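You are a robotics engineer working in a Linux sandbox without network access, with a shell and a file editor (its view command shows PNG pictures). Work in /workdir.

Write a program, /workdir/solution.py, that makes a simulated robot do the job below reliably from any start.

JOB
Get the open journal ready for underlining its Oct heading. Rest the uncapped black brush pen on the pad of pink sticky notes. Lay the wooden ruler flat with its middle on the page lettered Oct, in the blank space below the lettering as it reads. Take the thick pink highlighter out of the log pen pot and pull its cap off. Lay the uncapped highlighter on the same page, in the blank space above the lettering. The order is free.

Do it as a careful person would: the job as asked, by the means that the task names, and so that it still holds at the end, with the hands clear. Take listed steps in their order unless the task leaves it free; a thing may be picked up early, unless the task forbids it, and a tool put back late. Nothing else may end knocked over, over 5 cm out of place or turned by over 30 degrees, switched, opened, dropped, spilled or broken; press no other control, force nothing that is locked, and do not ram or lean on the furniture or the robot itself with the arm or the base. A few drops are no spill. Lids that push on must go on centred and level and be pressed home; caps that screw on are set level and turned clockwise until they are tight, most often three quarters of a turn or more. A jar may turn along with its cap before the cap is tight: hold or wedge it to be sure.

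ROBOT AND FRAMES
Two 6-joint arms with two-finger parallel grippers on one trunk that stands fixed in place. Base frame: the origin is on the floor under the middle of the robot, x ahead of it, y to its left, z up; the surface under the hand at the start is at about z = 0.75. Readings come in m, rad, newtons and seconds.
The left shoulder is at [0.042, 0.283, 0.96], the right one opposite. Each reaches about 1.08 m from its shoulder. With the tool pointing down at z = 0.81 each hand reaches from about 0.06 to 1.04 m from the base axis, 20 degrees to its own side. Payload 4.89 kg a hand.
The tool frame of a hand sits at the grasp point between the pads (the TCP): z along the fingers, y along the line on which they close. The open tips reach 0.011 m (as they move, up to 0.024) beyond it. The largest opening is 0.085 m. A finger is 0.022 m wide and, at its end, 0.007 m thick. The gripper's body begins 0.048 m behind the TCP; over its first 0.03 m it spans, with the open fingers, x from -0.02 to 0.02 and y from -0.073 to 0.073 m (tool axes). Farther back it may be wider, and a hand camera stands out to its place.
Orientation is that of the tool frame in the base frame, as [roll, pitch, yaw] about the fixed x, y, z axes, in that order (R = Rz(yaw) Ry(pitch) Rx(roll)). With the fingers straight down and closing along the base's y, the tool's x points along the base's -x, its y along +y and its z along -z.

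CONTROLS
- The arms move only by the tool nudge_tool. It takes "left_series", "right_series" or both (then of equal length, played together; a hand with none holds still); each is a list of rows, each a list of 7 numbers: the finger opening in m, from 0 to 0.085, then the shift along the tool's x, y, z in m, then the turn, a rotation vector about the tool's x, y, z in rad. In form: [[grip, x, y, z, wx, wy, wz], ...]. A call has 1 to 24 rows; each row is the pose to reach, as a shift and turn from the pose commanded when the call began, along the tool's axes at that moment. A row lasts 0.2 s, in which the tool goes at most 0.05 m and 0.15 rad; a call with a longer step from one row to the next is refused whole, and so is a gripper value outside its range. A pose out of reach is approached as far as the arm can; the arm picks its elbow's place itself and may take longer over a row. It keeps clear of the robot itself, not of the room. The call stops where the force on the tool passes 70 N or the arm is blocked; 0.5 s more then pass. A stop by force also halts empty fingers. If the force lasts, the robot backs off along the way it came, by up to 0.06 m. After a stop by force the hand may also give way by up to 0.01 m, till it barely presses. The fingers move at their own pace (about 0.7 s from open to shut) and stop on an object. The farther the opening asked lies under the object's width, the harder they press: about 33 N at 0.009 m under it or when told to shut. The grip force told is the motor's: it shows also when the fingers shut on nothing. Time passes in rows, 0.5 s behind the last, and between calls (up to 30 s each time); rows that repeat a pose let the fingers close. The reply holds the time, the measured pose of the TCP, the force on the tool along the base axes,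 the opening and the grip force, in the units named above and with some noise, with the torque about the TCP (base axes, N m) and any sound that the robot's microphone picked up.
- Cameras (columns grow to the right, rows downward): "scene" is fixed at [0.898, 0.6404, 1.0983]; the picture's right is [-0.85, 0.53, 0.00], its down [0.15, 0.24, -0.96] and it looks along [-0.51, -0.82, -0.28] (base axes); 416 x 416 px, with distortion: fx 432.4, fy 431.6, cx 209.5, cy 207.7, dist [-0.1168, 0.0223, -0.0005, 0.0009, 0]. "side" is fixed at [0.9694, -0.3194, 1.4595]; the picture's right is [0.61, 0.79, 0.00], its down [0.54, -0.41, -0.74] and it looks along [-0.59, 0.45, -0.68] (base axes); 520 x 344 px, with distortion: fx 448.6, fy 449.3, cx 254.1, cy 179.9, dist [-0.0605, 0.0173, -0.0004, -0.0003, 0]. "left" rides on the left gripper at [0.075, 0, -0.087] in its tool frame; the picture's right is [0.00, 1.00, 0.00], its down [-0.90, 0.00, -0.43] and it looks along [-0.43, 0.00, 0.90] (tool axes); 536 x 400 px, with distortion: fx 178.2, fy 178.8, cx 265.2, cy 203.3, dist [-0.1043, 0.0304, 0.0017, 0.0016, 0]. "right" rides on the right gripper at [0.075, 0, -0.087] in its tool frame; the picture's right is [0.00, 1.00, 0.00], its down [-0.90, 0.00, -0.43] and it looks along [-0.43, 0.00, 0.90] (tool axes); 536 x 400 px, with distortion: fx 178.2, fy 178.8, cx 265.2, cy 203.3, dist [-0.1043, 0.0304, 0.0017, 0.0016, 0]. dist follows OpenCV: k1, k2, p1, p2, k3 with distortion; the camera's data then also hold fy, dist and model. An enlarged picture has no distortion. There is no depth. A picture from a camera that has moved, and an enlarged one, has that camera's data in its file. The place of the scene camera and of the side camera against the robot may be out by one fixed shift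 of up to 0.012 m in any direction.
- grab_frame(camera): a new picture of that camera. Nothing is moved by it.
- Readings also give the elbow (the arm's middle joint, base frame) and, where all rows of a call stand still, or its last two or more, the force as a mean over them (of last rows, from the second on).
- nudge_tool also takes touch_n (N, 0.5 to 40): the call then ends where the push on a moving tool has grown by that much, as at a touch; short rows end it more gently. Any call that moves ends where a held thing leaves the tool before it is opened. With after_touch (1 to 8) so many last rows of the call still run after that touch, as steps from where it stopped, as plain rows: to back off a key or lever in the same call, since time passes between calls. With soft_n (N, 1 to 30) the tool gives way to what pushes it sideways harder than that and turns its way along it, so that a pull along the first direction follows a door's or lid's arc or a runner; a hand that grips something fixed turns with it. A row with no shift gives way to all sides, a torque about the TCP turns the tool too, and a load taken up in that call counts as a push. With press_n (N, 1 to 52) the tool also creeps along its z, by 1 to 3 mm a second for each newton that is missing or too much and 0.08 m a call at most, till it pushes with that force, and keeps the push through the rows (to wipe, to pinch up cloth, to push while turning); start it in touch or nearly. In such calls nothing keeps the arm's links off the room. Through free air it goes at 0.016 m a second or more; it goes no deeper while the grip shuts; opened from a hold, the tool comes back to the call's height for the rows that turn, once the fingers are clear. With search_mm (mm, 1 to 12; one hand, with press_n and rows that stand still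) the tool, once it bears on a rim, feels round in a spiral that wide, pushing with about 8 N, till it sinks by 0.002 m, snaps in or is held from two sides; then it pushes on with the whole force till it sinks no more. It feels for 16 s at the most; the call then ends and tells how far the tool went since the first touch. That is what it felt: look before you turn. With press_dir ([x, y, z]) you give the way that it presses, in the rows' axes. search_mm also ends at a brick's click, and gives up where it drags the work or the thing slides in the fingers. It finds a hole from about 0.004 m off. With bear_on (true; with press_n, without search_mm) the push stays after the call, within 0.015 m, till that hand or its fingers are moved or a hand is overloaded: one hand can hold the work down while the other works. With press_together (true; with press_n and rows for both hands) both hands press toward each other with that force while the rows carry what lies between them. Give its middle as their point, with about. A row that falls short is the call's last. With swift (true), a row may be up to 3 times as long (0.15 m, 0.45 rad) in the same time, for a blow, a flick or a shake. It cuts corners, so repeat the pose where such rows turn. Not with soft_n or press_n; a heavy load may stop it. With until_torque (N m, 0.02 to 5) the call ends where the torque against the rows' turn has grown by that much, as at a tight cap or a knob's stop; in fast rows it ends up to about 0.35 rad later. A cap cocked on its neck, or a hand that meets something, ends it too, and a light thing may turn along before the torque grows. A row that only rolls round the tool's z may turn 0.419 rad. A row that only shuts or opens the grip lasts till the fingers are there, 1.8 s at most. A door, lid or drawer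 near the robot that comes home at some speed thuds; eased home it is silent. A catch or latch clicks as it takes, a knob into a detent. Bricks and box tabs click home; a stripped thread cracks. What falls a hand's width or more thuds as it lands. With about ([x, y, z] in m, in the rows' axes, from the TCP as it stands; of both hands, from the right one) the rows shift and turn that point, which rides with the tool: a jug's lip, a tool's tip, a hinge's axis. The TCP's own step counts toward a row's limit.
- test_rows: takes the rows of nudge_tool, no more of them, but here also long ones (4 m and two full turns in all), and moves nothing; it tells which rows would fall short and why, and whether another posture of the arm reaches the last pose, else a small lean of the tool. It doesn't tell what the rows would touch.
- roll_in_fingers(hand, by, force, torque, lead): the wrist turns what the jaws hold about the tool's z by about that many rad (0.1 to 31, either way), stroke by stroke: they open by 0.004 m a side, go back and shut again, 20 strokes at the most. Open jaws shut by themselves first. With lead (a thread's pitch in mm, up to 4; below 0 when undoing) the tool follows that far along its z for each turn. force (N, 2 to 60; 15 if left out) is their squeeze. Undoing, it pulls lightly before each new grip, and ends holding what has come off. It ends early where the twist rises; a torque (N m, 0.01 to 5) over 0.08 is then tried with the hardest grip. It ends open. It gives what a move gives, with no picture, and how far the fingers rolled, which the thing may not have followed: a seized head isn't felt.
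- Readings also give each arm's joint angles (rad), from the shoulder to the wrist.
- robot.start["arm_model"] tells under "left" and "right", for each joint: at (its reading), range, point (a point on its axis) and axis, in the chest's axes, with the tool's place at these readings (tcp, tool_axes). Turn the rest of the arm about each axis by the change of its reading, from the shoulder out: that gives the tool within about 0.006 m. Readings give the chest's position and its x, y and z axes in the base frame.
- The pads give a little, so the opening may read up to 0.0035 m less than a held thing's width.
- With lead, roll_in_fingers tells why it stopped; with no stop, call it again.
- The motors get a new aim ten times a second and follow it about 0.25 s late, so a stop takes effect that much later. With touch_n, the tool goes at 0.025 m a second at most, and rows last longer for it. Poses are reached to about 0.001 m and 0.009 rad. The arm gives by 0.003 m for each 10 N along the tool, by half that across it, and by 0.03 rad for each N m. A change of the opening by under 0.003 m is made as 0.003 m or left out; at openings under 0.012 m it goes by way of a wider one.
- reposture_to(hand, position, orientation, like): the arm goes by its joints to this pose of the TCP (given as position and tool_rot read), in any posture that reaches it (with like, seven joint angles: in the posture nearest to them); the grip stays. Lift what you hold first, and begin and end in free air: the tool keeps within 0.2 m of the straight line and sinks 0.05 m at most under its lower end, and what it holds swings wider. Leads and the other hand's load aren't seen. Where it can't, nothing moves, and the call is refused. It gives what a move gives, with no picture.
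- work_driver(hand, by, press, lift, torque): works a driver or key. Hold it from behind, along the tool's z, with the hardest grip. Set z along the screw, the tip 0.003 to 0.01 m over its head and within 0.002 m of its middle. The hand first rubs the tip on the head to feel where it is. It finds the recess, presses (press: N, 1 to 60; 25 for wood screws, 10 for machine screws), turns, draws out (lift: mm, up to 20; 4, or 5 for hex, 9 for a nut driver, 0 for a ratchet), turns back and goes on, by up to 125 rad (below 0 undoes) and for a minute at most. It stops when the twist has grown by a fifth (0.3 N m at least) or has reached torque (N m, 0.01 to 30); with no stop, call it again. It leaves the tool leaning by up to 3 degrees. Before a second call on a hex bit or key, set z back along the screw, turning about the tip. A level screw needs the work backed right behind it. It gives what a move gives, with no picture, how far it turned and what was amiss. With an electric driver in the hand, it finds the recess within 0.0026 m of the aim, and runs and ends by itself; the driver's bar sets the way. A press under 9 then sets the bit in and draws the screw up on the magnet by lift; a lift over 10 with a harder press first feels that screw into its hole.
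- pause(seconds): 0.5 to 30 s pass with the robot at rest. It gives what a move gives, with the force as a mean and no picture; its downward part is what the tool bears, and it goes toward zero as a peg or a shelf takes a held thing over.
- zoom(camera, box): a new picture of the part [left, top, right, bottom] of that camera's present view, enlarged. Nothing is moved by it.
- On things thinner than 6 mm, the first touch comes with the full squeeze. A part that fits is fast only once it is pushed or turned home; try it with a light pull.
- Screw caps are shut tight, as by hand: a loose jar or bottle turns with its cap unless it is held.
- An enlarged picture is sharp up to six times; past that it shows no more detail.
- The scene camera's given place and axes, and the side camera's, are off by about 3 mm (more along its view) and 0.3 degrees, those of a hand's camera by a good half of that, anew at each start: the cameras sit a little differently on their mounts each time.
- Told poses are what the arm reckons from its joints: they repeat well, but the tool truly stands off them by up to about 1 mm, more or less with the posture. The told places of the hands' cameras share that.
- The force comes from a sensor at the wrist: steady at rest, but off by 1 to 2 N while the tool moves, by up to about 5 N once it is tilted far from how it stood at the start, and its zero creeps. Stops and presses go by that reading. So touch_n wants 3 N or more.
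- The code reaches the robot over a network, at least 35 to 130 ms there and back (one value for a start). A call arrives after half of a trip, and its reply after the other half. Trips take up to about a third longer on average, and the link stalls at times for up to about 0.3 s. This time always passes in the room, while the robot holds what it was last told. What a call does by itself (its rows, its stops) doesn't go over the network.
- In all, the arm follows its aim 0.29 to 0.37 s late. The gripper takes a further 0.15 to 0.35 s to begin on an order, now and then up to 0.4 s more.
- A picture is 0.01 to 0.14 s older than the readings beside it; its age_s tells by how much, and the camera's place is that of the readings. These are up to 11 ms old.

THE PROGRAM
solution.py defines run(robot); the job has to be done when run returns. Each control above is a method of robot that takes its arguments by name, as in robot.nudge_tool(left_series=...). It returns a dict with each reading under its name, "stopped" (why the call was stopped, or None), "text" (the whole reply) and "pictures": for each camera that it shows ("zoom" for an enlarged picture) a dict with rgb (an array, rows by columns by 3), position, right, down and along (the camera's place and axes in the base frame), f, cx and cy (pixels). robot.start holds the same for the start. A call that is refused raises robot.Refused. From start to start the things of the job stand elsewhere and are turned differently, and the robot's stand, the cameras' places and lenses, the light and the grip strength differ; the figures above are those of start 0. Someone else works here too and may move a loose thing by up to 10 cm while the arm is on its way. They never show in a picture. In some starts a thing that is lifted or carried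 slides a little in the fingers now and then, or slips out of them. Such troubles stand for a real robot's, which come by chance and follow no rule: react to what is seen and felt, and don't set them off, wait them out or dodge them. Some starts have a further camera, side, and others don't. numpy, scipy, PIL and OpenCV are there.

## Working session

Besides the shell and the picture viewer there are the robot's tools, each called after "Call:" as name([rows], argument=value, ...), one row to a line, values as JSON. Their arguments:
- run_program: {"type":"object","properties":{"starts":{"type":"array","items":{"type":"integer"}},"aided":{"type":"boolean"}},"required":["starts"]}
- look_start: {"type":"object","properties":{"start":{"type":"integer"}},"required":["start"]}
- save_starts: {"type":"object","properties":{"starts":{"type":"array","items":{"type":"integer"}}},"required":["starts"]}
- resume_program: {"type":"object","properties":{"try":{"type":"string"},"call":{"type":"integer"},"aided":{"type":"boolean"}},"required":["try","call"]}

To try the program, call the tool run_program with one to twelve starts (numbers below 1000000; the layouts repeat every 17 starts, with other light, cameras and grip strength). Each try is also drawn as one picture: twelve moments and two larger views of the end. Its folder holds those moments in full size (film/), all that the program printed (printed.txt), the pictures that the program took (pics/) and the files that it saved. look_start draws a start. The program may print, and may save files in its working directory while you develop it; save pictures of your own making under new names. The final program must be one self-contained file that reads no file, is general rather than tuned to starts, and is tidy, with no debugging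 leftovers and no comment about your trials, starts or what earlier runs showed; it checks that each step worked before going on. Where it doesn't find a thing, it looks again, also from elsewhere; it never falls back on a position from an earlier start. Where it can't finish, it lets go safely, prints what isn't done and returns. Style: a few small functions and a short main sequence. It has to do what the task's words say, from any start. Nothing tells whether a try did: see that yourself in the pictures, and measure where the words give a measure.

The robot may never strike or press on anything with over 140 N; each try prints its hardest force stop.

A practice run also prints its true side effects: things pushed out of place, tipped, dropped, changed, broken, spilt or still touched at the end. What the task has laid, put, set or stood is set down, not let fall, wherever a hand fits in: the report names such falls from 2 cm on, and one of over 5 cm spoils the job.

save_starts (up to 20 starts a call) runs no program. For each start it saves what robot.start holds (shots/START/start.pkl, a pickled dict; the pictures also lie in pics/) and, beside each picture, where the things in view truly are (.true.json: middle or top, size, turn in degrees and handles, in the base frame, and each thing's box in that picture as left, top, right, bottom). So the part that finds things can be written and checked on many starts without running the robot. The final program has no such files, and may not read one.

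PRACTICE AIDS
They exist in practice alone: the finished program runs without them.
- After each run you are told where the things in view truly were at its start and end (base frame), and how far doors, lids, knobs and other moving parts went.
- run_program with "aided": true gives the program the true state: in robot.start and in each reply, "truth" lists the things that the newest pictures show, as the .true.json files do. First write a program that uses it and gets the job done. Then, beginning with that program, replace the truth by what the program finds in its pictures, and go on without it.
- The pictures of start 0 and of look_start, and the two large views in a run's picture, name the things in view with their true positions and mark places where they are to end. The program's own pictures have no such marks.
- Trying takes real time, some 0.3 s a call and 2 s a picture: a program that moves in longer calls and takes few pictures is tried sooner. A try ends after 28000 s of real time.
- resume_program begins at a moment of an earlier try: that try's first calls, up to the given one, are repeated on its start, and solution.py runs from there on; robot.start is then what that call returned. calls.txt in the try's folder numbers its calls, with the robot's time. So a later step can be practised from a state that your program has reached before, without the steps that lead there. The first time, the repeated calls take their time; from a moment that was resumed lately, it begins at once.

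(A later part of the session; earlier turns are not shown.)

Call:
run_program(starts=[111,112,113,114,115,116,117,118])

```text
start 111: the program ran to its end; ended at 232 s after 126 calls; force stops 1, the hardest at 82 N; side effects: none; picture: runs/024_start111/film.png
truly, at the start (base frame, m): purple-ink brush pen middle [0.628, -0.008, 0.761], turned -1.0 degrees; sticky notes middle [0.321, -0.242, 0.755], turned -126.0 degrees; ruler middle [0.364, 0.31, 0.751], turned 50.0 degrees; october page foot space top [0.592, 0.08, 0.757], turned -90.0 degrees; pink highlighter middle [0.73, -0.023, 0.818], turned 77.0 degrees; october page heading space top [0.728, 0.08, 0.757], turned -90.0 degrees; pink highlighter cap middle [0.725, -0.015, 0.866], turned 77.0 degrees; purple pen cap middle [0.601, -0.162, 0.755], turned 32.0 degrees; pencil middle [0.61, -0.25, 0.754], turned -12.0 degrees; gold tassel middle [0.553, 0.345, 0.751], turned -70.0 degrees; sticker pack end flap middle [0.585, 0.366, 0.759], turned to -0.0 degrees (shut 0.0, open 178.0); macaron sticker middle [0.612, 0.329, 0.759], turned -91.0 degrees; sticker sheet fold middle [0.591, 0.365, 0.758], turned to 0.9 degrees (shut 0.0, open 70.0); striped planet sticker middle [0.571, 0.179, 0.766], turned -90.0 degrees; cheesecake sticker middle [0.607, 0.368, 0.759], turned -94.0 degrees; sticker book cover middle [0.62, 0.345, 0.757], turned to -0.0 degrees (shut 0.0, open 175.0)
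truly, at the end (base frame, m): purple-ink brush pen middle [0.319, -0.24, 0.765], turned -1.0 degrees; sticky notes middle [0.321, -0.242, 0.755], turned -126.0 degrees; ruler middle [0.592, 0.055, 0.759], turned 90.0 degrees; october page foot space top [0.592, 0.08, 0.757], turned -90.0 degrees; pink highlighter middle [0.73, 0.067, 0.765], turned -179.0 degrees; october page heading space top [0.728, 0.08, 0.757], turned -90.0 degrees; washi tape roll middle [0.585, 0.468, 0.757], turned -20.0 degrees; sticker pack end flap middle [0.585, 0.366, 0.759], turned to -0.0 degrees (shut 0.0, open 178.0); gold tassel middle [0.553, 0.345, 0.751], turned -70.0 degrees; cherry sticker middle [0.586, 0.356, 0.758], turned -94.0 degrees; sticker sheet fold middle [0.591, 0.365, 0.758], turned to 0.9 degrees (shut 0.0, open 70.0); cupcake sticker middle [0.608, 0.398, 0.759], turned -94.0 degrees; cheesecake sticker middle [0.607, 0.368, 0.759], turned -94.0 degrees; thermal printer design dial middle [0.679, -0.402, 0.807], turned to -0.0 degrees (shut -45.0, open 45.0); orange star sticker middle [0.611, 0.527, 0.75], turned -97.0 degrees; sticker sheet fold middle [0.622, 0.363, 0.758], turned to 1.7 degrees (shut 0.0, open 70.0)
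truly, parts that move: sticker pack end flap turns from 0 (shut) to 178 (open) degrees: -0 at the start, -0 to -0 on the way, -0 at the end; sticker sheet fold turns from 0 (shut) to 70 (open) degrees: 0.9 at the start, 0.9 to 0.9 on the way, 0.9 at the end; sticker book cover turns from 0 (shut) to 175 (open) degrees: -0 at the start, -0 to -0 on the way, -0 at the end; tracker page fold turns from 0 (shut) to 60 (open) degrees: -0.6 at the start, -0.6 to -0.6 on the way, -0.6 at the end; tracker page fold turns from 0 (shut) to 60 (open) degrees: 0 at the start, 0 to 0 on the way, 0 at the end; tracker page fold turns from 0 (shut) to 60 (open) degrees: 0.8 at the start, 0.8 to 0.8 on the way, 0.8 at the end; tracker page turns from 0 (shut) to 124 (open) degrees: -0.3 at the start, -29.8 to -0.3 on the way, -21.1 at the end; journal cover turns from 179 (shut) to 0 (open) degrees: -0 at the start, -0 to -0 on the way, -0 at the end
Done.

start 112: the program ran to its end; ended at 269 s after 146 calls; force stops 0; side effects: none; picture: runs/024_start112/film.png
truly, at the start (base frame, m): purple-ink brush pen middle [0.678, -0.058, 0.761], turned -1.0 degrees; sticky notes middle [0.501, -0.14, 0.755], turned -104.0 degrees; ruler middle [0.41, 0.175, 0.751], turned 150.0 degrees; october page foot space top [0.642, 0.03, 0.757], turned -90.0 degrees; pink highlighter middle [0.78, -0.073, 0.818], turned 77.0 degrees; october page heading space top [0.778, 0.03, 0.757], turned -90.0 degrees; striped planet sticker middle [0.621, 0.129, 0.766], turned -90.0 degrees; purple pen cap middle [0.651, -0.212, 0.755], turned 32.0 degrees; gold tassel middle [0.603, 0.295, 0.751], turned -70.0 degrees; pink highlighter cap middle [0.775, -0.065, 0.866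], turned 77.0 degrees; pencil middle [0.66, -0.3, 0.754], turned -12.0 degrees; tracker page fold middle [0.706, 0.141, 0.766], turned to -0.6 degrees (shut 0.0, open 60.0); macaron sticker middle [0.662, 0.279, 0.759], turned -91.0 degrees; tracker page fold middle [0.706, 0.181, 0.763], turned to 0.8 degrees (shut 0.0, open 60.0); tracker page fold middle [0.706, 0.117, 0.764], turned to 0.0 degrees (shut 0.0, open 60.0); sticker pack end flap middle [0.635, 0.316, 0.759], turned to -0.0 degrees (shut 0.0, open 178.0)
truly, at the end (base frame, m): purple-ink brush pen middle [0.503, -0.135, 0.765], turned -1.0 degrees; sticky notes middle [0.501, -0.14, 0.755], turned -104.0 degrees; ruler middle [0.641, 0.006, 0.76], turned 90.0 degrees; october page foot space top [0.642, 0.03, 0.757], turned -90.0 degrees; pink highlighter middle [0.776, 0.016, 0.765], turned 180.0 degrees; october page heading space top [0.778, 0.03, 0.757], turned -90.0 degrees; washi tape roll middle [0.635, 0.418, 0.757], turned -20.0 degrees; orange star sticker middle [0.661, 0.477, 0.75], turned -97.0 degrees; sticker pack end flap middle [0.635, 0.316, 0.759], turned to -0.0 degrees (shut 0.0, open 178.0); gold tassel middle [0.603, 0.295, 0.751], turned -70.0 degrees; cupcake sticker middle [0.658, 0.348, 0.759], turned -94.0 degrees; sticker sheet fold middle [0.641, 0.315, 0.758], turned to 0.9 degrees (shut 0.0, open 70.0); cherry sticker middle [0.636, 0.306, 0.758], turned -94.0 degrees; purple star sticker middle [0.664, 0.512, 0.75], turned -97.0 degrees; thermal printer design dial middle [0.729, -0.452, 0.807], turned to -0.0 degrees (shut -45.0, open 45.0); goals card middle [0.62, 0.615, 0.75], turned -85.0 degrees
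truly, parts that move: tracker page fold turns from 0 (shut) to 60 (open) degrees: -0.6 at the start, -0.6 to -0.6 on the way, -0.6 at the end; tracker page fold turns from 0 (shut) to 60 (open) degrees: 0.8 at the start, 0.8 to 0.8 on the way, 0.8 at the end; tracker page fold turns from 0 (shut) to 60 (open) degrees: 0 at the start, 0 to 0 on the way, 0 at the end; sticker pack end flap turns from 0 (shut) to 178 (open) degrees: -0 at the start, -0 to -0 on the way, -0 at the end; sticker sheet fold turns from 0 (shut) to 70 (open) degrees: 0.9 at the start, 0.9 to 0.9 on the way, 0.9 at the end; sticker book cover turns from 0 (shut) to 175 (open) degrees: -0 at the start, -0 to -0 on the way, -0 at the end; tracker page fold turns from 0 (shut) to 60 (open) degrees: 0.9 at the start, 0.9 to 0.9 on the way, 0.9 at the end; journal cover turns from 179 (shut) to 0 (open) degrees: -0 at the start, -0 to -0 on the way, -0 at the end
Done.

start 113: the program ran to its end; ended at 303 s after 178 calls; force stops 0; side effects: none; picture: runs/024_start113/film.png
truly, at the start (base frame, m): purple-ink brush pen middle [0.628, -0.008, 0.761], turned -1.0 degrees; sticky notes middle [0.325, -0.313, 0.755], turned -78.0 degrees; ruler middle [0.375, 0.098, 0.751], turned 128.0 degrees; october page foot space top [0.592, 0.08, 0.757], turned -90.0 degrees; pink highlighter middle [0.73, -0.023, 0.818], turned 77.0 degrees; october page heading space top [0.728, 0.08, 0.757], turned -90.0 degrees; purple pen cap middle [0.601, -0.162, 0.755], turned 32.0 degrees; pencil middle [0.61, -0.25, 0.754], turned -12.0 degrees; pink highlighter cap middle [0.725, -0.015, 0.866], turned 77.0 degrees; striped planet sticker middle [0.571, 0.179, 0.766], turned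 -90.0 degrees; coral sunburst sticker middle [0.569, 0.205, 0.766], turned -90.0 degrees; thermal printer design dial middle [0.679, -0.402, 0.807], turned to -0.0 degrees (shut -45.0, open 45.0); tracker page fold middle [0.656, 0.191, 0.766], turned to -0.6 degrees (shut 0.0, open 60.0); tracker page fold middle [0.656, 0.167, 0.764], turned to 0.0 degrees (shut 0.0, open 60.0); tracker page middle [0.656, 0.155, 0.761], turned to -0.3 degrees (shut 0.0, open 124.0); tracker page fold middle [0.656, 0.231, 0.763], turned to 0.8 degrees (shut 0.0, open 60.0)
truly, at the end (base frame, m): purple-ink brush pen middle [0.326, -0.31, 0.765], turned -1.0 degrees; sticky notes middle [0.325, -0.313, 0.755], turned -78.0 degrees; ruler middle [0.595, 0.056, 0.759], turned 90.0 degrees; october page foot space top [0.592, 0.08, 0.757], turned -90.0 degrees; pink highlighter middle [0.73, 0.08, 0.765], turned 0.0 degrees; october page heading space top [0.728, 0.08, 0.757], turned -90.0 degrees; washi tape roll middle [0.585, 0.468, 0.757], turned -20.0 degrees; sticker pack end flap middle [0.585, 0.366, 0.759], turned to -0.0 degrees (shut 0.0, open 178.0); gold tassel middle [0.553, 0.345, 0.751], turned -70.0 degrees; sticker sheet fold middle [0.591, 0.365, 0.758], turned to 0.9 degrees (shut 0.0, open 70.0); cupcake sticker middle [0.608, 0.398, 0.759], turned -94.0 degrees; thermal printer design dial middle [0.679, -0.402, 0.807], turned to -0.0 degrees (shut -45.0, open 45.0); cheesecake sticker middle [0.607, 0.368, 0.759], turned -94.0 degrees; sticker sheet fold middle [0.622, 0.363, 0.758], turned to 1.7 degrees (shut 0.0, open 70.0); macaron sticker middle [0.612, 0.329, 0.759], turned -91.0 degrees; sticker book cover middle [0.62, 0.345, 0.757], turned to -0.0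 degrees (shut 0.0, open 175.0)
truly, parts that move: thermal printer design dial turns from -45 (shut) to 45 (open) degrees: -0 at the start, -0 to -0 on the way, -0 at the end; tracker page fold turns from 0 (shut) to 60 (open) degrees: -0.6 at the start, -0.6 to -0.6 on the way, -0.6 at the end; tracker page fold turns from 0 (shut) to 60 (open) degrees: 0 at the start, 0 to 0 on the way, 0 at the end; tracker page turns from 0 (shut) to 124 (open) degrees: -0.3 at the start, -24.1 to -0.3 on the way, -22.9 at the end; tracker page fold turns from 0 (shut) to 60 (open) degrees: 0.8 at the start, 0.8 to 0.8 on the way, 0.8 at the end; journal cover turns from 179 (shut) to 0 (open) degrees: -0 at the start, -0 to -0 on the way, -0 at the end; sticker pack end flap turns from 0 (shut) to 178 (open) degrees: -0 at the start, -0 to -0 on the way, -0 at the end; sticker sheet fold turns from 0 (shut) to 70 (open) degrees: 0.9 at the start, 0.9 to 0.9 on the way, 0.9 at the end
Done.

start 114: the program ran to its end; ended at 247 s after 127 calls; force stops 0; side effects: none; picture: runs/024_start114/film.png
truly, at the start (base frame, m): purple-ink brush pen middle [0.628, 0.092, 0.761], turned -1.0 degrees; sticky notes middle [0.279, -0.211, 0.755], turned -27.0 degrees; ruler middle [0.349, 0.082, 0.751], turned 124.0 degrees; october page foot space top [0.592, 0.18, 0.757], turned -90.0 degrees; pink highlighter middle [0.73, 0.077, 0.818], turned 77.0 degrees; october page heading space top [0.728, 0.18, 0.757], turned -90.0 degrees; thermal printer design dial middle [0.679, -0.302, 0.807], turned to -0.0 degrees (shut -45.0, open 45.0); print key middle [0.677, -0.33, 0.802], slid to -0.0 (shut 0.0, open 0.002); macaron sticker middle [0.612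, 0.429, 0.759], turned -91.0 degrees; tracker page fold middle [0.656, 0.372, 0.759], turned to 0.9 degrees (shut 0.0, open 60.0); sticker book cover middle [0.62, 0.445, 0.757], turned to -0.0 degrees (shut 0.0, open 175.0); sticker sheet fold middle [0.622, 0.463, 0.758], turned to 1.7 degrees (shut 0.0, open 70.0); ice cream sticker middle [0.667, 0.435, 0.758], turned -94.0 degrees; cheesecake sticker middle [0.607, 0.468, 0.759], turned -94.0 degrees; tracker page fold middle [0.656, 0.331, 0.763], turned to 0.8 degrees (shut 0.0, open 60.0); sticker pack end flap middle [0.585, 0.466, 0.759], turned to -0.0 degrees (shut 0.0, open 178.0)
truly, at the end (base frame, m): purple-ink brush pen middle [0.278, -0.21, 0.765], turned -1.0 degrees; sticky notes middle [0.279, -0.211, 0.755], turned -27.0 degrees; ruler middle [0.59, 0.154, 0.759], turned 90.0 degrees; october page foot space top [0.592, 0.18, 0.757], turned -90.0 degrees; pink highlighter middle [0.726, 0.18, 0.765], turned 180.0 degrees; october page heading space top [0.728, 0.18, 0.757], turned -90.0 degrees; gold tassel middle [0.553, 0.445, 0.751], turned -70.0 degrees; sticker pack end flap middle [0.585, 0.466, 0.759], turned to -0.0 degrees (shut 0.0, open 178.0); sticker sheet fold middle [0.591, 0.465, 0.758], turned to 0.9 degrees (shut 0.0, open 70.0); cheesecake sticker middle [0.607, 0.468, 0.759], turned -94.0 degrees; macaron sticker middle [0.612, 0.429, 0.759], turned -91.0 degrees; cupcake sticker middle [0.608, 0.498, 0.759], turned -94.0 degrees; sticker sheet fold middle [0.622, 0.463, 0.758], turned to 1.7 degrees (shut 0.0, open 70.0); sticker book cover middle [0.62, 0.445, 0.757], turned to -0.0 degrees (shut 0.0, open 175.0); washi tape roll middle [0.585, 0.568, 0.757], turned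 -20.0 degrees; coral sunburst sticker middle [0.569, 0.306, 0.758], turned -90.0 degrees
truly, parts that move: thermal printer design dial turns from -45 (shut) to 45 (open) degrees: -0 at the start, -0 to -0 on the way, -0 at the end; print key slides from 0 (shut) to 2 (open) mm: -0 at the start, -0 to -0 on the way, -0 at the end; tracker page fold turns from 0 (shut) to 60 (open) degrees: 0.9 at the start, 0.9 to 0.9 on the way, 0.9 at the end; sticker book cover turns from 0 (shut) to 175 (open) degrees: -0 at the start, -0 to -0 on the way, -0 at the end; sticker sheet fold turns from 0 (shut) to 70 (open) degrees: 1.7 at the start, 1.7 to 1.7 on the way, 1.7 at the end; tracker page fold turns from 0 (shut) to 60 (open) degrees: 0.8 at the start, 0.8 to 0.8 on the way, 0.8 at the end; sticker pack end flap turns from 0 (shut) to 178 (open) degrees: -0 at the start, -0 to -0 on the way, -0 at the end; tracker page fold turns from 0 (shut) to 60 (open) degrees: 0 at the start, 0 to 0 on the way, 0 at the end
Done.

start 115: the program ran to its end; ended at 260 s after 141 calls; force stops 0; side effects: none; picture: runs/024_start115/film.png
truly, at the start (base frame, m): purple-ink brush pen middle [0.628, -0.008, 0.761], turned -1.0 degrees; sticky notes middle [0.485, -0.362, 0.755], turned 72.0 degrees; ruler middle [0.33, 0.133, 0.751], turned 52.0 degrees; october page foot space top [0.592, 0.08, 0.757], turned -90.0 degrees; pink highlighter middle [0.73, -0.023, 0.818], turned 77.0 degrees; october page heading space top [0.728, 0.08, 0.757], turned -90.0 degrees; coral sunburst sticker middle [0.569, 0.205, 0.766], turned -90.0 degrees; striped planet sticker middle [0.571, 0.179, 0.766], turned -90.0 degrees; tracker page fold middle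 [0.656, 0.191, 0.766], turned to -0.6 degrees (shut 0.0, open 60.0); tracker page fold middle [0.656, 0.231, 0.763], turned to 0.8 degrees (shut 0.0, open 60.0); tracker page fold middle [0.656, 0.167, 0.764], turned to 0.0 degrees (shut 0.0, open 60.0); earth sticker middle [0.675, 0.246, 0.762], turned -90.0 degrees; tracker page fold middle [0.656, 0.272, 0.759], turned to 0.9 degrees (shut 0.0, open 60.0); tracker page middle [0.656, 0.155, 0.761], turned to -0.3 degrees (shut 0.0, open 124.0); journal cover middle [0.655, 0.223, 0.753], turned to -0.0 degrees (shut 179.0, open 0.0); macaron sticker middle [0.612, 0.329, 0.759], turned -91.0 degrees
truly, at the end (base frame, m): purple-ink brush pen middle [0.482, -0.358, 0.765], turned 0.0 degrees; sticky notes middle [0.485, -0.362, 0.755], turned 72.0 degrees; ruler middle [0.596, 0.049, 0.759], turned 90.0 degrees; october page foot space top [0.592, 0.08, 0.757], turned -90.0 degrees; pink highlighter middle [0.732, 0.064, 0.765], turned -1.0 degrees; october page heading space top [0.728, 0.08, 0.757], turned -90.0 degrees; washi tape roll middle [0.585, 0.468, 0.757], turned -20.0 degrees; sticker pack end flap middle [0.585, 0.366, 0.759], turned to -0.0 degrees (shut 0.0, open 178.0); gold tassel middle [0.553, 0.345, 0.751], turned -70.0 degrees; cherry sticker middle [0.586, 0.356, 0.758], turned -94.0 degrees; sticker sheet fold middle [0.591, 0.365, 0.758], turned to 0.9 degrees (shut 0.0, open 70.0); cupcake sticker middle [0.608, 0.398, 0.759], turned -94.0 degrees; thermal printer power switch middle [0.675, -0.449, 0.805], slid to 0.0 (shut 0.0, open 0.01); print key middle [0.677, -0.43, 0.802], slid to -0.0 (shut 0.0, open 0.002); thermal printer design dial middle [0.679, -0.402, 0.807], turned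 to -0.0 degrees (shut -45.0, open 45.0); cheesecake sticker middle [0.607, 0.368, 0.759], turned -94.0 degrees
truly, parts that move: tracker page fold turns from 0 (shut) to 60 (open) degrees: -0.6 at the start, -0.6 to -0.6 on the way, -0.6 at the end; tracker page fold turns from 0 (shut) to 60 (open) degrees: 0.8 at the start, 0.8 to 0.8 on the way, 0.8 at the end; tracker page fold turns from 0 (shut) to 60 (open) degrees: 0 at the start, 0 to 0 on the way, 0 at the end; tracker page fold turns from 0 (shut) to 60 (open) degrees: 0.9 at the start, 0.9 to 0.9 on the way, 0.9 at the end; tracker page turns from 0 (shut) to 124 (open) degrees: -0.3 at the start, -27.6 to -0.3 on the way, -23.7 at the end; journal cover turns from 179 (shut) to 0 (open) degrees: -0 at the start, -0 to -0 on the way, -0 at the end; thermal printer design dial turns from -45 (shut) to 45 (open) degrees: -0 at the start, -0 to -0 on the way, -0 at the end; print key slides from 0 (shut) to 2 (open) mm: -0 at the start, -0 to -0 on the way, -0 at the end
Done.

start 116: the program ran to its end; ended at 294 s after 154 calls; force stops 0; side effects: none; picture: runs/024_start116/film.png
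truly, at the start (base frame, m): purple-ink brush pen middle [0.628, -0.058, 0.761], turned -1.0 degrees; sticky notes middle [0.357, -0.365, 0.755], turned -118.0 degrees; ruler middle [0.327, 0.064, 0.751], turned -99.0 degrees; october page foot space top [0.592, 0.03, 0.757], turned -90.0 degrees; pink highlighter middle [0.73, -0.073, 0.818], turned 77.0 degrees; october page heading space top [0.728, 0.03, 0.757], turned -90.0 degrees; thermal printer design dial middle [0.679, -0.452, 0.807], turned to -0.0 degrees (shut -45.0, open 45.0); print key middle [0.677, -0.48, 0.802], slid to -0.0 (shut 0.0, open 0.002); thermal printer lid middle [0.749, -0.48, 0.805], turned to -0.0 degrees (shut 0.0, open 105.0); thermal printer power switch middle [0.675, -0.499, 0.805], slid to 0.0 (shut 0.0, open 0.01); pencil middle [0.61, -0.3, 0.754], turned -12.0 degrees; thermal printer middle [0.692, -0.48, 0.778], turned -90.0 degrees; pink highlighter cap middle [0.725, -0.065, 0.866], turned 77.0 degrees; purple pen cap middle [0.601, -0.212, 0.755], turned 32.0 degrees; ice cream sticker middle [0.667, 0.285, 0.758], turned -94.0 degrees; tracker page fold middle [0.656, 0.222, 0.759], turned to 0.9 degrees (shut 0.0, open 60.0)
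truly, at the end (base frame, m): purple-ink brush pen middle [0.357, -0.363, 0.765], turned 0.0 degrees; sticky notes middle [0.357, -0.365, 0.755], turned -118.0 degrees; ruler middle [0.594, 0.003, 0.759], turned -91.0 degrees; october page foot space top [0.592, 0.03, 0.757], turned -90.0 degrees; pink highlighter middle [0.729, 0.032, 0.765], turned 0.0 degrees; october page heading space top [0.728, 0.03, 0.757], turned -90.0 degrees; washi tape roll middle [0.585, 0.418, 0.757], turned -20.0 degrees; thermal printer design dial middle [0.679, -0.452, 0.807], turned to -0.0 degrees (shut -45.0, open 45.0); thermal printer power switch middle [0.675, -0.499, 0.805], slid to 0.0 (shut 0.0, open 0.01); print key middle [0.677, -0.48, 0.802], slid to -0.0 (shut 0.0, open 0.002); sticker pack end flap middle [0.585, 0.316, 0.759], turned to -0.0 degrees (shut 0.0, open 178.0); cupcake sticker middle [0.608, 0.348, 0.759], turned -94.0 degrees; sticker sheet fold middle [0.591, 0.315, 0.758], turned to 0.9 degrees (shut 0.0, open 70.0); cherry sticker middle [0.586, 0.306, 0.758], turned -94.0 degrees; gold tassel middle [0.553, 0.295, 0.751], turned -70.0 degrees; cheesecake sticker middle [0.607, 0.318, 0.759], turned -94.0 degrees
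truly, parts that move: thermal printer design dial turns from -45 (shut) to 45 (open) degrees: -0 at the start, -0 to -0 on the way, -0 at the end; print key slides from 0 (shut) to 2 (open) mm: -0 at the start, -0 to -0 on the way, -0 at the end; thermal printer lid turns from 0 (shut) to 105 (open) degrees: -0 at the start, -0 to -0 on the way, -0 at the end; thermal printer power switch slides from 0 (shut) to 10 (open) mm: 0 at the start, 0 to 0 on the way, 0 at the end; tracker page fold turns from 0 (shut) to 60 (open) degrees: 0.9 at the start, 0 to 7.9 on the way, 6.4 at the end; sticker pack end flap turns from 0 (shut) to 178 (open) degrees: -0 at the start, -0 to -0 on the way, -0 at the end; sticker sheet fold turns from 0 (shut) to 70 (open) degrees: 0.9 at the start, 0.9 to 0.9 on the way, 0.9 at the end; sticker book cover turns from 0 (shut) to 175 (open) degrees: -0 at the start, -0 to -0 on the way, -0 at the end
Done.

start 117: the program ran to its end; ended at 303 s after 179 calls; force stops 0; side effects: none; picture: runs/024_start117/film.png
truly, at the start (base frame, m): purple-ink brush pen middle [0.628, 0.092, 0.761], turned -1.0 degrees; sticky notes middle [0.319, -0.251, 0.755], turned 171.0 degrees; ruler middle [0.379, 0.212, 0.751], turned -139.0 degrees; october page foot space top [0.592, 0.18, 0.757], turned -90.0 degrees; pink highlighter middle [0.73, 0.077, 0.818], turned 77.0 degrees; october page heading space top [0.728, 0.18, 0.757], turned -90.0 degrees; pencil middle [0.61, -0.15, 0.754], turned -12.0 degrees; purple pen cap middle [0.601, -0.062, 0.755], turned 32.0 degrees; striped planet sticker middle [0.571, 0.279, 0.766], turned -90.0 degrees; gold tassel middle [0.553, 0.445, 0.751], turned -70.0 degrees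; pink highlighter cap middle [0.725, 0.085, 0.866], turned 77.0 degrees; thermal printer design dial middle [0.679, -0.302, 0.807], turned to -0.0 degrees (shut -45.0, open 45.0); macaron sticker middle [0.612, 0.429, 0.759], turned -91.0 degrees; tracker page fold middle [0.656, 0.331, 0.763], turned to 0.8 degrees (shut 0.0, open 60.0); tracker page fold middle [0.656, 0.291, 0.766], turned to -0.6 degrees (shut 0.0, open 60.0); sticker pack end flap middle [0.585, 0.466, 0.759], turned to -0.0 degrees (shut 0.0, open 178.0)
truly, at the end (base frame, m): purple-ink brush pen middle [0.321, -0.248, 0.765], turned -1.0 degrees; sticky notes middle [0.319, -0.251, 0.755], turned 171.0 degrees; ruler middle [0.596, 0.153, 0.759], turned -90.0 degrees; october page foot space top [0.592, 0.18, 0.757], turned -90.0 degrees; pink highlighter middle [0.732, 0.167, 0.765], turned 0.0 degrees; october page heading space top [0.728, 0.18, 0.757], turned -90.0 degrees; gold tassel middle [0.553, 0.445, 0.751], turned -70.0 degrees; sticker pack end flap middle [0.585, 0.466, 0.759], turned to -0.0 degrees (shut 0.0, open 178.0); cherry sticker middle [0.586, 0.456, 0.758], turned -94.0 degrees; sticker sheet fold middle [0.591, 0.465, 0.758], turned to 0.9 degrees (shut 0.0, open 70.0); cheesecake sticker middle [0.607, 0.468, 0.759], turned -94.0 degrees; macaron sticker middle [0.612, 0.429, 0.759], turned -91.0 degrees; cupcake sticker middle [0.608, 0.498, 0.759], turned -94.0 degrees; sticker sheet fold middle [0.622, 0.463, 0.758], turned to 1.7 degrees (shut 0.0, open 70.0); sticker book cover middle [0.62, 0.445, 0.757], turned to -0.0 degrees (shut 0.0, open 175.0); washi tape roll middle [0.585, 0.568, 0.757], turned -20.0 degrees
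truly, parts that move: thermal printer design dial turns from -45 (shut) to 45 (open) degrees: -0 at the start, -0 to -0 on the way, -0 at the end; tracker page fold turns from 0 (shut) to 60 (open) degrees: 0.8 at the start, 0.8 to 0.8 on the way, 0.8 at the end; tracker page fold turns from 0 (shut) to 60 (open) degrees: -0.6 at the start, -0.6 to -0.6 on the way, -0.6 at the end; sticker pack end flap turns from 0 (shut) to 178 (open) degrees: -0 at the start, -0 to -0 on the way, -0 at the end; tracker page fold turns from 0 (shut) to 60 (open) degrees: 0 at the start, 0 to 0 on the way, 0 at the end; tracker page turns from 0 (shut) to 124 (open) degrees: -0.3 at the start, -33.7 to -0.3 on the way, -25.4 at the end; october page turns from 0 (shut) to 178 (open) degrees: -0 at the start, -0 to -0 on the way, -0 at the end; thermal printer lid turns from 0 (shut) to 105 (open) degrees: -0 at the start, -0 to -0 on the way, -0 at the end
Done.

start 118: the program ran to its end; ended at 230 s after 126 calls; force stops 0; side effects: none; picture: runs/024_start118/film.png
truly, at the start (base frame, m): purple-ink brush pen middle [0.628, -0.058, 0.761], turned -1.0 degrees; sticky notes middle [0.378, -0.26, 0.755], turned 100.0 degrees; ruler middle [0.36, -0.041, 0.751], turned 34.0 degrees; october page foot space top [0.592, 0.03, 0.757], turned -90.0 degrees; pink highlighter middle [0.73, -0.073, 0.818], turned 77.0 degrees; october page heading space top [0.728, 0.03, 0.757], turned -90.0 degrees; purple pen cap middle [0.601, -0.212, 0.755], turned 32.0 degrees; pencil middle [0.61, -0.3, 0.754], turned -12.0 degrees; pink highlighter cap middle [0.725, -0.065, 0.866], turned 77.0 degrees; tracker page fold middle [0.656, 0.141, 0.766], turned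 to -0.6 degrees (shut 0.0, open 60.0); tracker page fold middle [0.656, 0.181, 0.763], turned to 0.8 degrees (shut 0.0, open 60.0); striped planet sticker middle [0.571, 0.129, 0.766], turned -90.0 degrees; thermal printer design dial middle [0.679, -0.452, 0.807], turned to -0.0 degrees (shut -45.0, open 45.0); tracker page fold middle [0.656, 0.117, 0.764], turned to 0.0 degrees (shut 0.0, open 60.0); earth sticker middle [0.675, 0.196, 0.762], turned -90.0 degrees; tracker page fold middle [0.656, 0.222, 0.759], turned to 0.9 degrees (shut 0.0, open 60.0)
truly, at the end (base frame, m): purple-ink brush pen middle [0.379, -0.257, 0.765], turned -1.0 degrees; sticky notes middle [0.378, -0.26, 0.755], turned 100.0 degrees; ruler middle [0.591, 0.006, 0.759], turned 90.0 degrees; october page foot space top [0.592, 0.03, 0.757], turned -90.0 degrees; pink highlighter middle [0.728, 0.017, 0.765], turned 180.0 degrees; october page heading space top [0.728, 0.03, 0.757], turned -90.0 degrees; washi tape roll middle [0.585, 0.418, 0.757], turned -20.0 degrees; thermal printer design dial middle [0.679, -0.452, 0.807], turned to -0.0 degrees (shut -45.0, open 45.0); sticker pack end flap middle [0.585, 0.316, 0.759], turned to -0.0 degrees (shut 0.0, open 178.0); cupcake sticker middle [0.608, 0.348, 0.759], turned -94.0 degrees; sticker sheet fold middle [0.591, 0.315, 0.758], turned to 0.9 degrees (shut 0.0, open 70.0); cherry sticker middle [0.586, 0.306, 0.758], turned -94.0 degrees; gold tassel middle [0.553, 0.295, 0.751], turned -70.0 degrees; cheesecake sticker middle [0.607, 0.318, 0.759], turned -94.0 degrees; goals card middle [0.57, 0.615, 0.75], turned -85.0 degrees; pencil middle [0.61, -0.3, 0.754], turned -12.0 degrees
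truly, parts that move: tracker page fold turns from 0 (shut) to 60 (open) degrees: -0.6 at the start, -0.6 to -0.6 on the way, -0.6 at the end; tracker page fold turns from 0 (shut) to 60 (open) degrees: 0.8 at the start, 0.8 to 0.8 on the way, 0.8 at the end; thermal printer design dial turns from -45 (shut) to 45 (open) degrees: -0 at the start, -0 to -0 on the way, -0 at the end; tracker page fold turns from 0 (shut) to 60 (open) degrees: 0 at the start, 0 to 0 on the way, 0 at the end; tracker page fold turns from 0 (shut) to 60 (open) degrees: 0.9 at the start, 0.9 to 0.9 on the way, 0.9 at the end; sticker pack end flap turns from 0 (shut) to 178 (open) degrees: -0 at the start, -0 to -0 on the way, -0 at the end; sticker sheet fold turns from 0 (shut) to 70 (open) degrees: 0.9 at the start, 0.9 to 0.9 on the way, 0.9 at the end; sticker book cover turns from 0 (shut) to 175 (open) degrees: -0 at the start, -0 to -0 on the way, -0 at the end
Done.
```

```bash
cd /workdir; sed -n 38,62p runs/024_start111/calls.txt | tr '\n' ';'; echo; cat dev/wrap.py; cat dev/build.sh dev/sumlog.sh; grep -l "force" runs/0*/log.txt | head -20; grep -h "STOP" runs/0*/log.txt | grep -v "held thing" | grep -iv touch | cut -c1-170 | tail -20
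```

```text
38 66.1 s nudge_tool;39 66.1 s zoom;40 68.9 s nudge_tool;41 70.6 s nudge_tool;42 75.1 s nudge_tool;43 75.2 s grab_frame;44 76.5 s nudge_tool;45 80.0 s nudge_tool;46 81.5 s nudge_tool;47 82.4 s nudge_tool;48 84.0 s nudge_tool;49 85.4 s nudge_tool;50 87.1 s nudge_tool;51 91.4 s nudge_tool;52 93.8 s nudge_tool;53 96.3 s nudge_tool;54 97.6 s nudge_tool;55 98.9 s nudge_tool;56 101.2 s nudge_tool;57 102.8 s nudge_tool;58 106.3 s nudge_tool;59 106.4 s zoom;60 108.3 s nudge_tool;61 108.4 s zoom;62 110.3 s nudge_tool;


# ======== development wrapper
import pickle as _pk, time as _tm, traceback as _tb
np.set_printoptions(precision=4, suppress=True, linewidth=220)
_S = {'t': 0, 'n': 0, 'depth': 0, 'truth': {}}
_N = {'purple-ink brush pen': 'pen', 'sticky notes': 'pad', 'ruler': 'ruler', 'pink highlighter': 'hl', 'pink highlighter cap': 'cap', 'log pen pot': 'pot'}
def _log(*a):
    with open('log.txt', 'a') as f: print(f"{_S['t']:6.1f} #{_S['n']:03d}", ' ' * _S['depth'], *a, file=f)
class _W:
    def __init__(s, r): s.r = r; s.start = r.start; s.Refused = r.Refused
    def __getattr__(s, n):
        def call(**k):
            o = getattr(s.r, n)(**k); _S['n'] += 1; _S['t'] = o.get('time', _S['t'])
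            if o['stopped'] and 'as much as was asked' not in o['stopped']: _log('STOP', o['stopped'][:90], o['left_position'], o['right_position'])
            if n == 'nudge_tool':
                with open('moves.txt', 'a') as f:
                    for h in HANDS:
                        if h + '_series' in k: print(f"{_S['t']:6.1f} #{_S['n']:03d}", h[0], len(k[h + '_series']), round(k[h + '_series'][-1][0], 4), o[h + '_position'], o[h + '_tool_rot'], o[h + '_force'], o[h + '_moment'], o[h + '_gripper_width'], o[h + '_gripper_force'], (o['stopped'] or '')[28:60], file=f)
            if o.get('heard'): _log('HEARD', o['heard'])
            if 'short' in o['text'] or 'reach' in o['text']: _log('TEXT', [l for l in o['text'].split('\n') if 'short' in l or 'reach' in l])
            for t in o.get('truth') or []:
                if t['name'] in _N: _S['truth'][_N[t['name']]] = (t['centre'], t['yaw'], t['tilt'])
            return o
        return call
def _f(a):
    if isinstance(a, Thing): return a.name
    if isinstance(a, (Rig, dict)) or callable(a): return ''
    if isinstance(a, (list, tuple)): return '(' + ' '.join(_f(b) for b in a) + ')'
    if isinstance(a, (float, np.floating)): return f'{a:.3f}'
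    return str(a)
def _trace(name, args=True):
    fn = globals()[name]
    def w(*a, **k):
        _S['depth'] += 1
        try: r = fn(*a, **k)
        except Exception as e:
            _S['depth'] -= 1; _log(name, 'RAISED', repr(e)); raise
        _S['depth'] -= 1
        _log(name, _f(a if args is True else a[:args]), '->', _f(r), _S['truth'] if _S['truth'] and name in ('pick', 'set_down', 'pull_apart', 'take_barrel', 'draw_from_pot', 'tip_cap') else '')
        return r
    w.__name__ = name
    globals()[name] = w
for _n in ('match', 'raised_pink', 'match_upright', 'find_space', 'find_free_spot', 'headed_to_rim', 'uncap', 'find_cap', 'pick', 'set_down', 'draw_from_pot', 'take_barrel', 'take_cap', 'pull_apart', 'tip_cap', 'rest_pen', 'lay_ruler', 'lay_highlighter', 'stand_cap'):
    if _n in globals(): _trace(_n)
_trace('carry', 3)
_grip = Rig.grip
def _g(s, hand, opening):
    _grip(s, hand, opening)
    if s.holds(hand) or opening < 0.001: _log('grip', hand, s.state[hand + '_gripper_width'], s.state[hand + '_gripper_force'], s.state[hand + '_position'], s.state[hand + '_force'])
Rig.grip = _g
_run = run
def run(robot):
    try: _run(_W(robot))
    except Exception:
        _log(_tb.format_exc()); raise
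    _log('cpu', _tm.process_time())
#!/bin/bash
# usage: build.sh [extra files]  -> solution.py = main + wrapper + extras
cd /workdir; cat dev/main.py dev/wrap.py "$@" > solution.py; python3 -c "import ast;ast.parse(open('solution.py').read())"
#!/bin/bash
# compact view of a run's log
sed -e 's/{.*}//' -e "s/highlighter's //; s/pad of sticky notes/pad/; s/brush //; s/match ( //; s/stopped in row//; s/; the commanded.*now the//" $1/log.txt | sed -E 's/([0-9]\.[0-9]{3})[0-9]/\1/g; s/ +/ /g' | cut -c1-130
runs/004_start1/log.txt
runs/004_start2/log.txt
runs/004_start3/log.txt
runs/004_start4/log.txt
runs/004_start5/log.txt
runs/004_start6/log.txt
runs/004_start7/log.txt
runs/004_start8/log.txt
runs/007_start4/log.txt
runs/014_start11/log.txt
runs/015_start0/log.txt
runs/016_start9/log.txt
  STOP 54.0 stopped in row 1 (left hand): the force on the tool passed its limit at 71 N (the readings are from after the stop); the commanded pose is now the measured on
  STOP 72.2 stopped in row 16 (left hand): the force on the tool passed its limit at 87 N (the readings are from after the stop); the commanded pose is now the measured o
 545.6 #375    STOP stopped in row 1 (right hand): the force on the tool passed its limit at 82 N (the reading [0.4204, 0.4503, 1.0702] [0.3365, -0.3804, 0.7754]
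 294.0 #110  STOP stopped in row 1 (left hand): the force on the tool passed its limit at 70 N (the readings [0.3868, 0.0246, 0.7764] [0.4201, -0.4502, 1.0699]
  85.4 #048    STOP stopped in row 1 (left hand): the force on the tool passed its limit at 78 N (the readings [0.3642, 0.3101, 0.7745] [0.4206, -0.4503, 1.0694]
```

View /workdir/runs/024_start111/film.png

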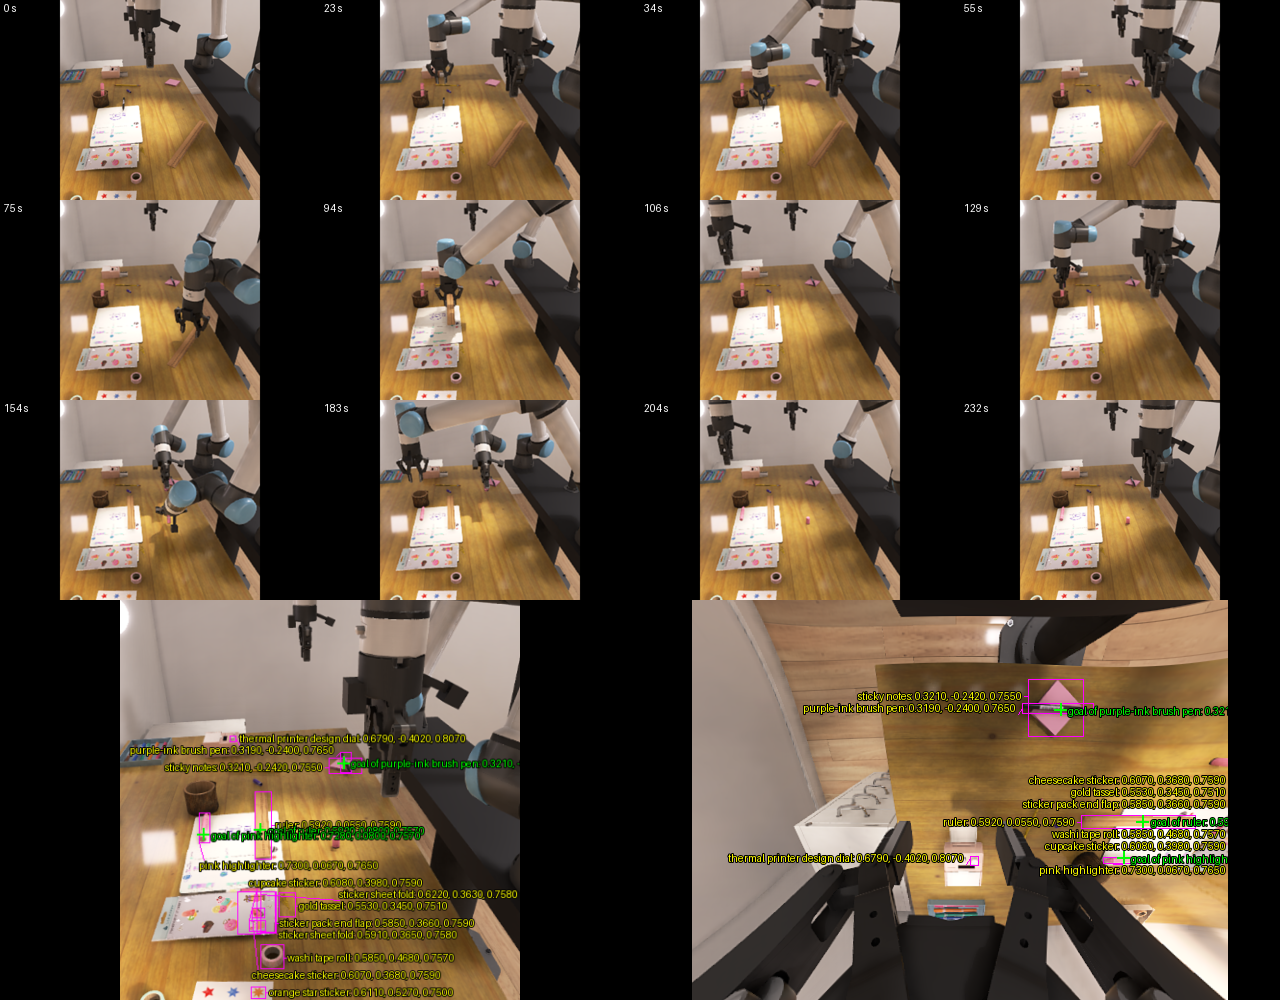

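```bash
cd /workdir && grep -E "#04[4-9]|#05[0-2]" runs/016_start9/moves.txt | cut -c1-200; for r in 102 104 105 106 107 108 110; do echo $r; n=$(grep -n " 0.023 " runs/023_start$r/moves.txt | head -1 | cut -d: -f1); sed -n "$((n-3)),$((n+1))p" runs/023_start$r/moves.txt | sed -E 's/ +/ /g' | awk -F'[][]' '{print $1,"|",$2,"|",$6,"|",$9}' | cut -c1-120; done
```

```text
  78.3 #044 l 1 0.052 [0.3631, 0.3105, 0.8056] [-3.14, 0.007, -2.257] [-0.5, -0.3, 1.2] [0.02, -0.1, 0.0] 0.0524 0.1 
  81.8 #045 l 15 0.052 [0.3635, 0.3106, 0.7706] [-3.14, 0.007, -2.257] [0.6, 0.0, 1.9] [-0.03, -0.02, 0.0] 0.0524 0.0 ): the force on the tool changed
  83.1 #046 l 1 0.038 [0.3636, 0.3101, 0.7726] [3.142, 0.005, -2.256] [-0.7, -0.8, 6.7] [-0.06, 0.08, -0.01] 0.0384 0.0 
  84.1 #047 l 1 0.038 [0.3637, 0.3101, 0.7727] [3.142, 0.005, -2.256] [-0.9, 0.1, 4.3] [-0.03, 0.05, -0.01] 0.0384 0.4 
  85.4 #048 l 1 0.023 [0.3642, 0.3101, 0.7745] [-3.14, 0.005, -2.256] [1.4, 0.4, 1.9] [-0.07, 0.03, -0.03] 0.034 32.1 : the force on the tool passed i
  86.5 #049 l 2 0.023 [0.3634, 0.3102, 0.8045] [3.139, -0.005, -2.264] [0.4, -0.1, -0.4] [0.0, 0.04, -0.04] 0.034 31.6 
  88.3 #050 l 5 0.023 [0.3636, 0.311, 0.8061] [3.14, 0.003, -2.02] [-1.1, 1.0, 0.2] [-0.16, -0.17, 0.0] 0.034 32.1 
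  92.7 #051 l 18 0.023 [0.5918, 0.0558, 0.807] [-3.139, -0.004, -2.019] [-0.2, 0.5, 0.2] [-0.1, -0.04, -0.02] 0.034 32.1 
  95.0 #052 l 8 0.023 [0.592, 0.056, 0.8056] [-3.138, 0.003, -1.571] [-0.4, 0.8, 0.4] [-0.12, -0.07, -0.02] 0.034 31.7 
102
 84.1 #045 l 15 0.052  | 0.3661, 0.0227, 0.7706 | -0.1, -0.1, 1.2 |  0.0515 0.0 ): the force on the tool changed
 85.5 #046 l 1 0.038  | 0.3662, 0.0226, 0.7726 | -0.7, 1.1, 5.8 |  0.0375 0.0 
 86.5 #047 l 1 0.038  | 0.3661, 0.0226, 0.7727 | -0.4, 0.2, 3.0 |  0.0375 0.0 
 88.5 #048 l 1 0.023  | 0.366, 0.0229, 0.7731 | 0.6, 0.4, 5.7 |  0.034 34.2 
 89.7 #049 l 2 0.023  | 0.3649, 0.0228, 0.8044 | 0.2, 0.3, -0.5 |  0.034 34.0 
104
 84.1 #045 l 15 0.052  | 0.3401, 0.2025, 0.7705 | -0.3, -1.2, 0.2 |  0.0524 0.1 ): the force on the tool changed
 85.6 #046 l 1 0.038  | 0.3403, 0.2021, 0.7726 | -1.8, -0.7, 6.5 |  0.0388 1.0 
 86.6 #047 l 1 0.038  | 0.3404, 0.2021, 0.7726 | -1.6, -0.8, 3.1 |  0.0384 0.7 
 88.3 #048 l 1 0.023  | 0.3404, 0.2021, 0.7733 | -2.2, -0.6, 6.6 |  0.034 33.9 
 89.5 #049 l 2 0.023  | 0.3388, 0.2022, 0.8039 | -0.2, -1.5, -0.6 |  0.034 33.0 
105
 89.0 #046 l 15 0.052  | 0.3662, 0.3503, 0.7703 | 0.1, -0.5, 2.5 |  0.0525 0.2 ): the force on the tool changed
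 90.5 #047 l 1 0.038  | 0.3666, 0.3503, 0.7725 | -0.4, -1.0, 7.5 |  0.0383 0.0 
 91.5 #048 l 1 0.038  | 0.3666, 0.3503, 0.7725 | -0.2, -0.5, 6.9 |  0.0383 0.4 
 93.0 #049 l 1 0.023  | 0.3665, 0.3502, 0.7731 | -0.3, -0.6, 6.6 |  0.034 35.9 
 94.2 #050 l 2 0.023  | 0.3652, 0.3503, 0.8035 | -0.3, -0.8, -0.3 |  0.034 35.8 
106
 86.9 #045 l 15 0.052  | 0.4049, 0.14, 0.7704 | 0.3, 1.3, 1.1 |  0.0524 0.1 ): the force on the tool changed
 88.3 #046 l 1 0.038  | 0.4052, 0.14, 0.7726 | 0.4, 1.4, 5.1 |  0.0384 0.1 
 89.3 #047 l 1 0.038  | 0.4052, 0.14, 0.7726 | 0.3, 1.3, 2.2 |  0.0384 0.1 
 91.1 #048 l 1 0.023  | 0.4051, 0.1399, 0.7731 | -0.4, 1.7, 5.4 |  0.034 38.6 
 92.3 #049 l 2 0.023  | 0.4031, 0.1405, 0.8042 | 0.2, 0.4, -0.2 |  0.034 39.1 
107
 91.3 #046 l 15 0.052  | 0.4698, 0.1167, 0.7697 | -0.2, 1.1, 2.2 |  0.0524 0.5 ): the force on the tool changed
 92.8 #047 l 1 0.038  | 0.47, 0.1168, 0.7719 | -0.7, -1.0, 5.5 |  0.0384 0.8 
 93.8 #048 l 1 0.038  | 0.47, 0.1168, 0.7719 | -0.6, -0.5, 3.7 |  0.0384 0.7 
 95.2 #049 l 1 0.023  | 0.4698, 0.1167, 0.7725 | -1.4, 0.3, 7.3 |  0.034 36.0 
 96.4 #050 l 2 0.023  | 0.4694, 0.1174, 0.8041 | -0.1, 0.8, 0.2 |  0.034 36.3 
108
 86.0 #045 l 15 0.052  | 0.4289, 0.082, 0.7706 | 0.0, 0.2, 1.6 |  0.0525 0.7 ): the force on the tool changed
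 87.4 #046 l 1 0.038  | 0.4283, 0.0819, 0.7725 | -2.5, 0.2, 5.8 |  0.0387 1.5 
 88.3 #047 l 1 0.038  | 0.4282, 0.0819, 0.7726 | -1.0, 0.3, 3.3 |  0.0385 0.6 
 90.0 #048 l 1 0.023  | 0.4292, 0.0819, 0.773 | -0.9, 0.0, 4.5 |  0.034 39.4 
 91.1 #049 l 2 0.023  | 0.4292, 0.0827, 0.8042 | -0.2, -0.2, -0.4 |  0.034 39.1 
110
 84.9 #045 l 15 0.052  | 0.3909, 0.1644, 0.7705 | -0.1, 0.0, 1.3 |  0.0524 0.3 ): the force on the tool changed
 86.3 #046 l 1 0.038  | 0.3906, 0.1645, 0.7725 | -1.9, 0.6, 6.4 |  0.0389 1.6 
 87.3 #047 l 1 0.038  | 0.3906, 0.1645, 0.7725 | -1.3, 0.5, 3.4 |  0.0383 0.9 
 88.7 #048 l 1 0.023  | 0.3906, 0.1646, 0.7732 | -1.4, 0.1, 5.4 |  0.034 39.3 
 89.9 #049 l 2 0.023  | 0.3901, 0.1658, 0.8041 | -0.2, 0.2, -0.7 |  0.034 40.2 
```

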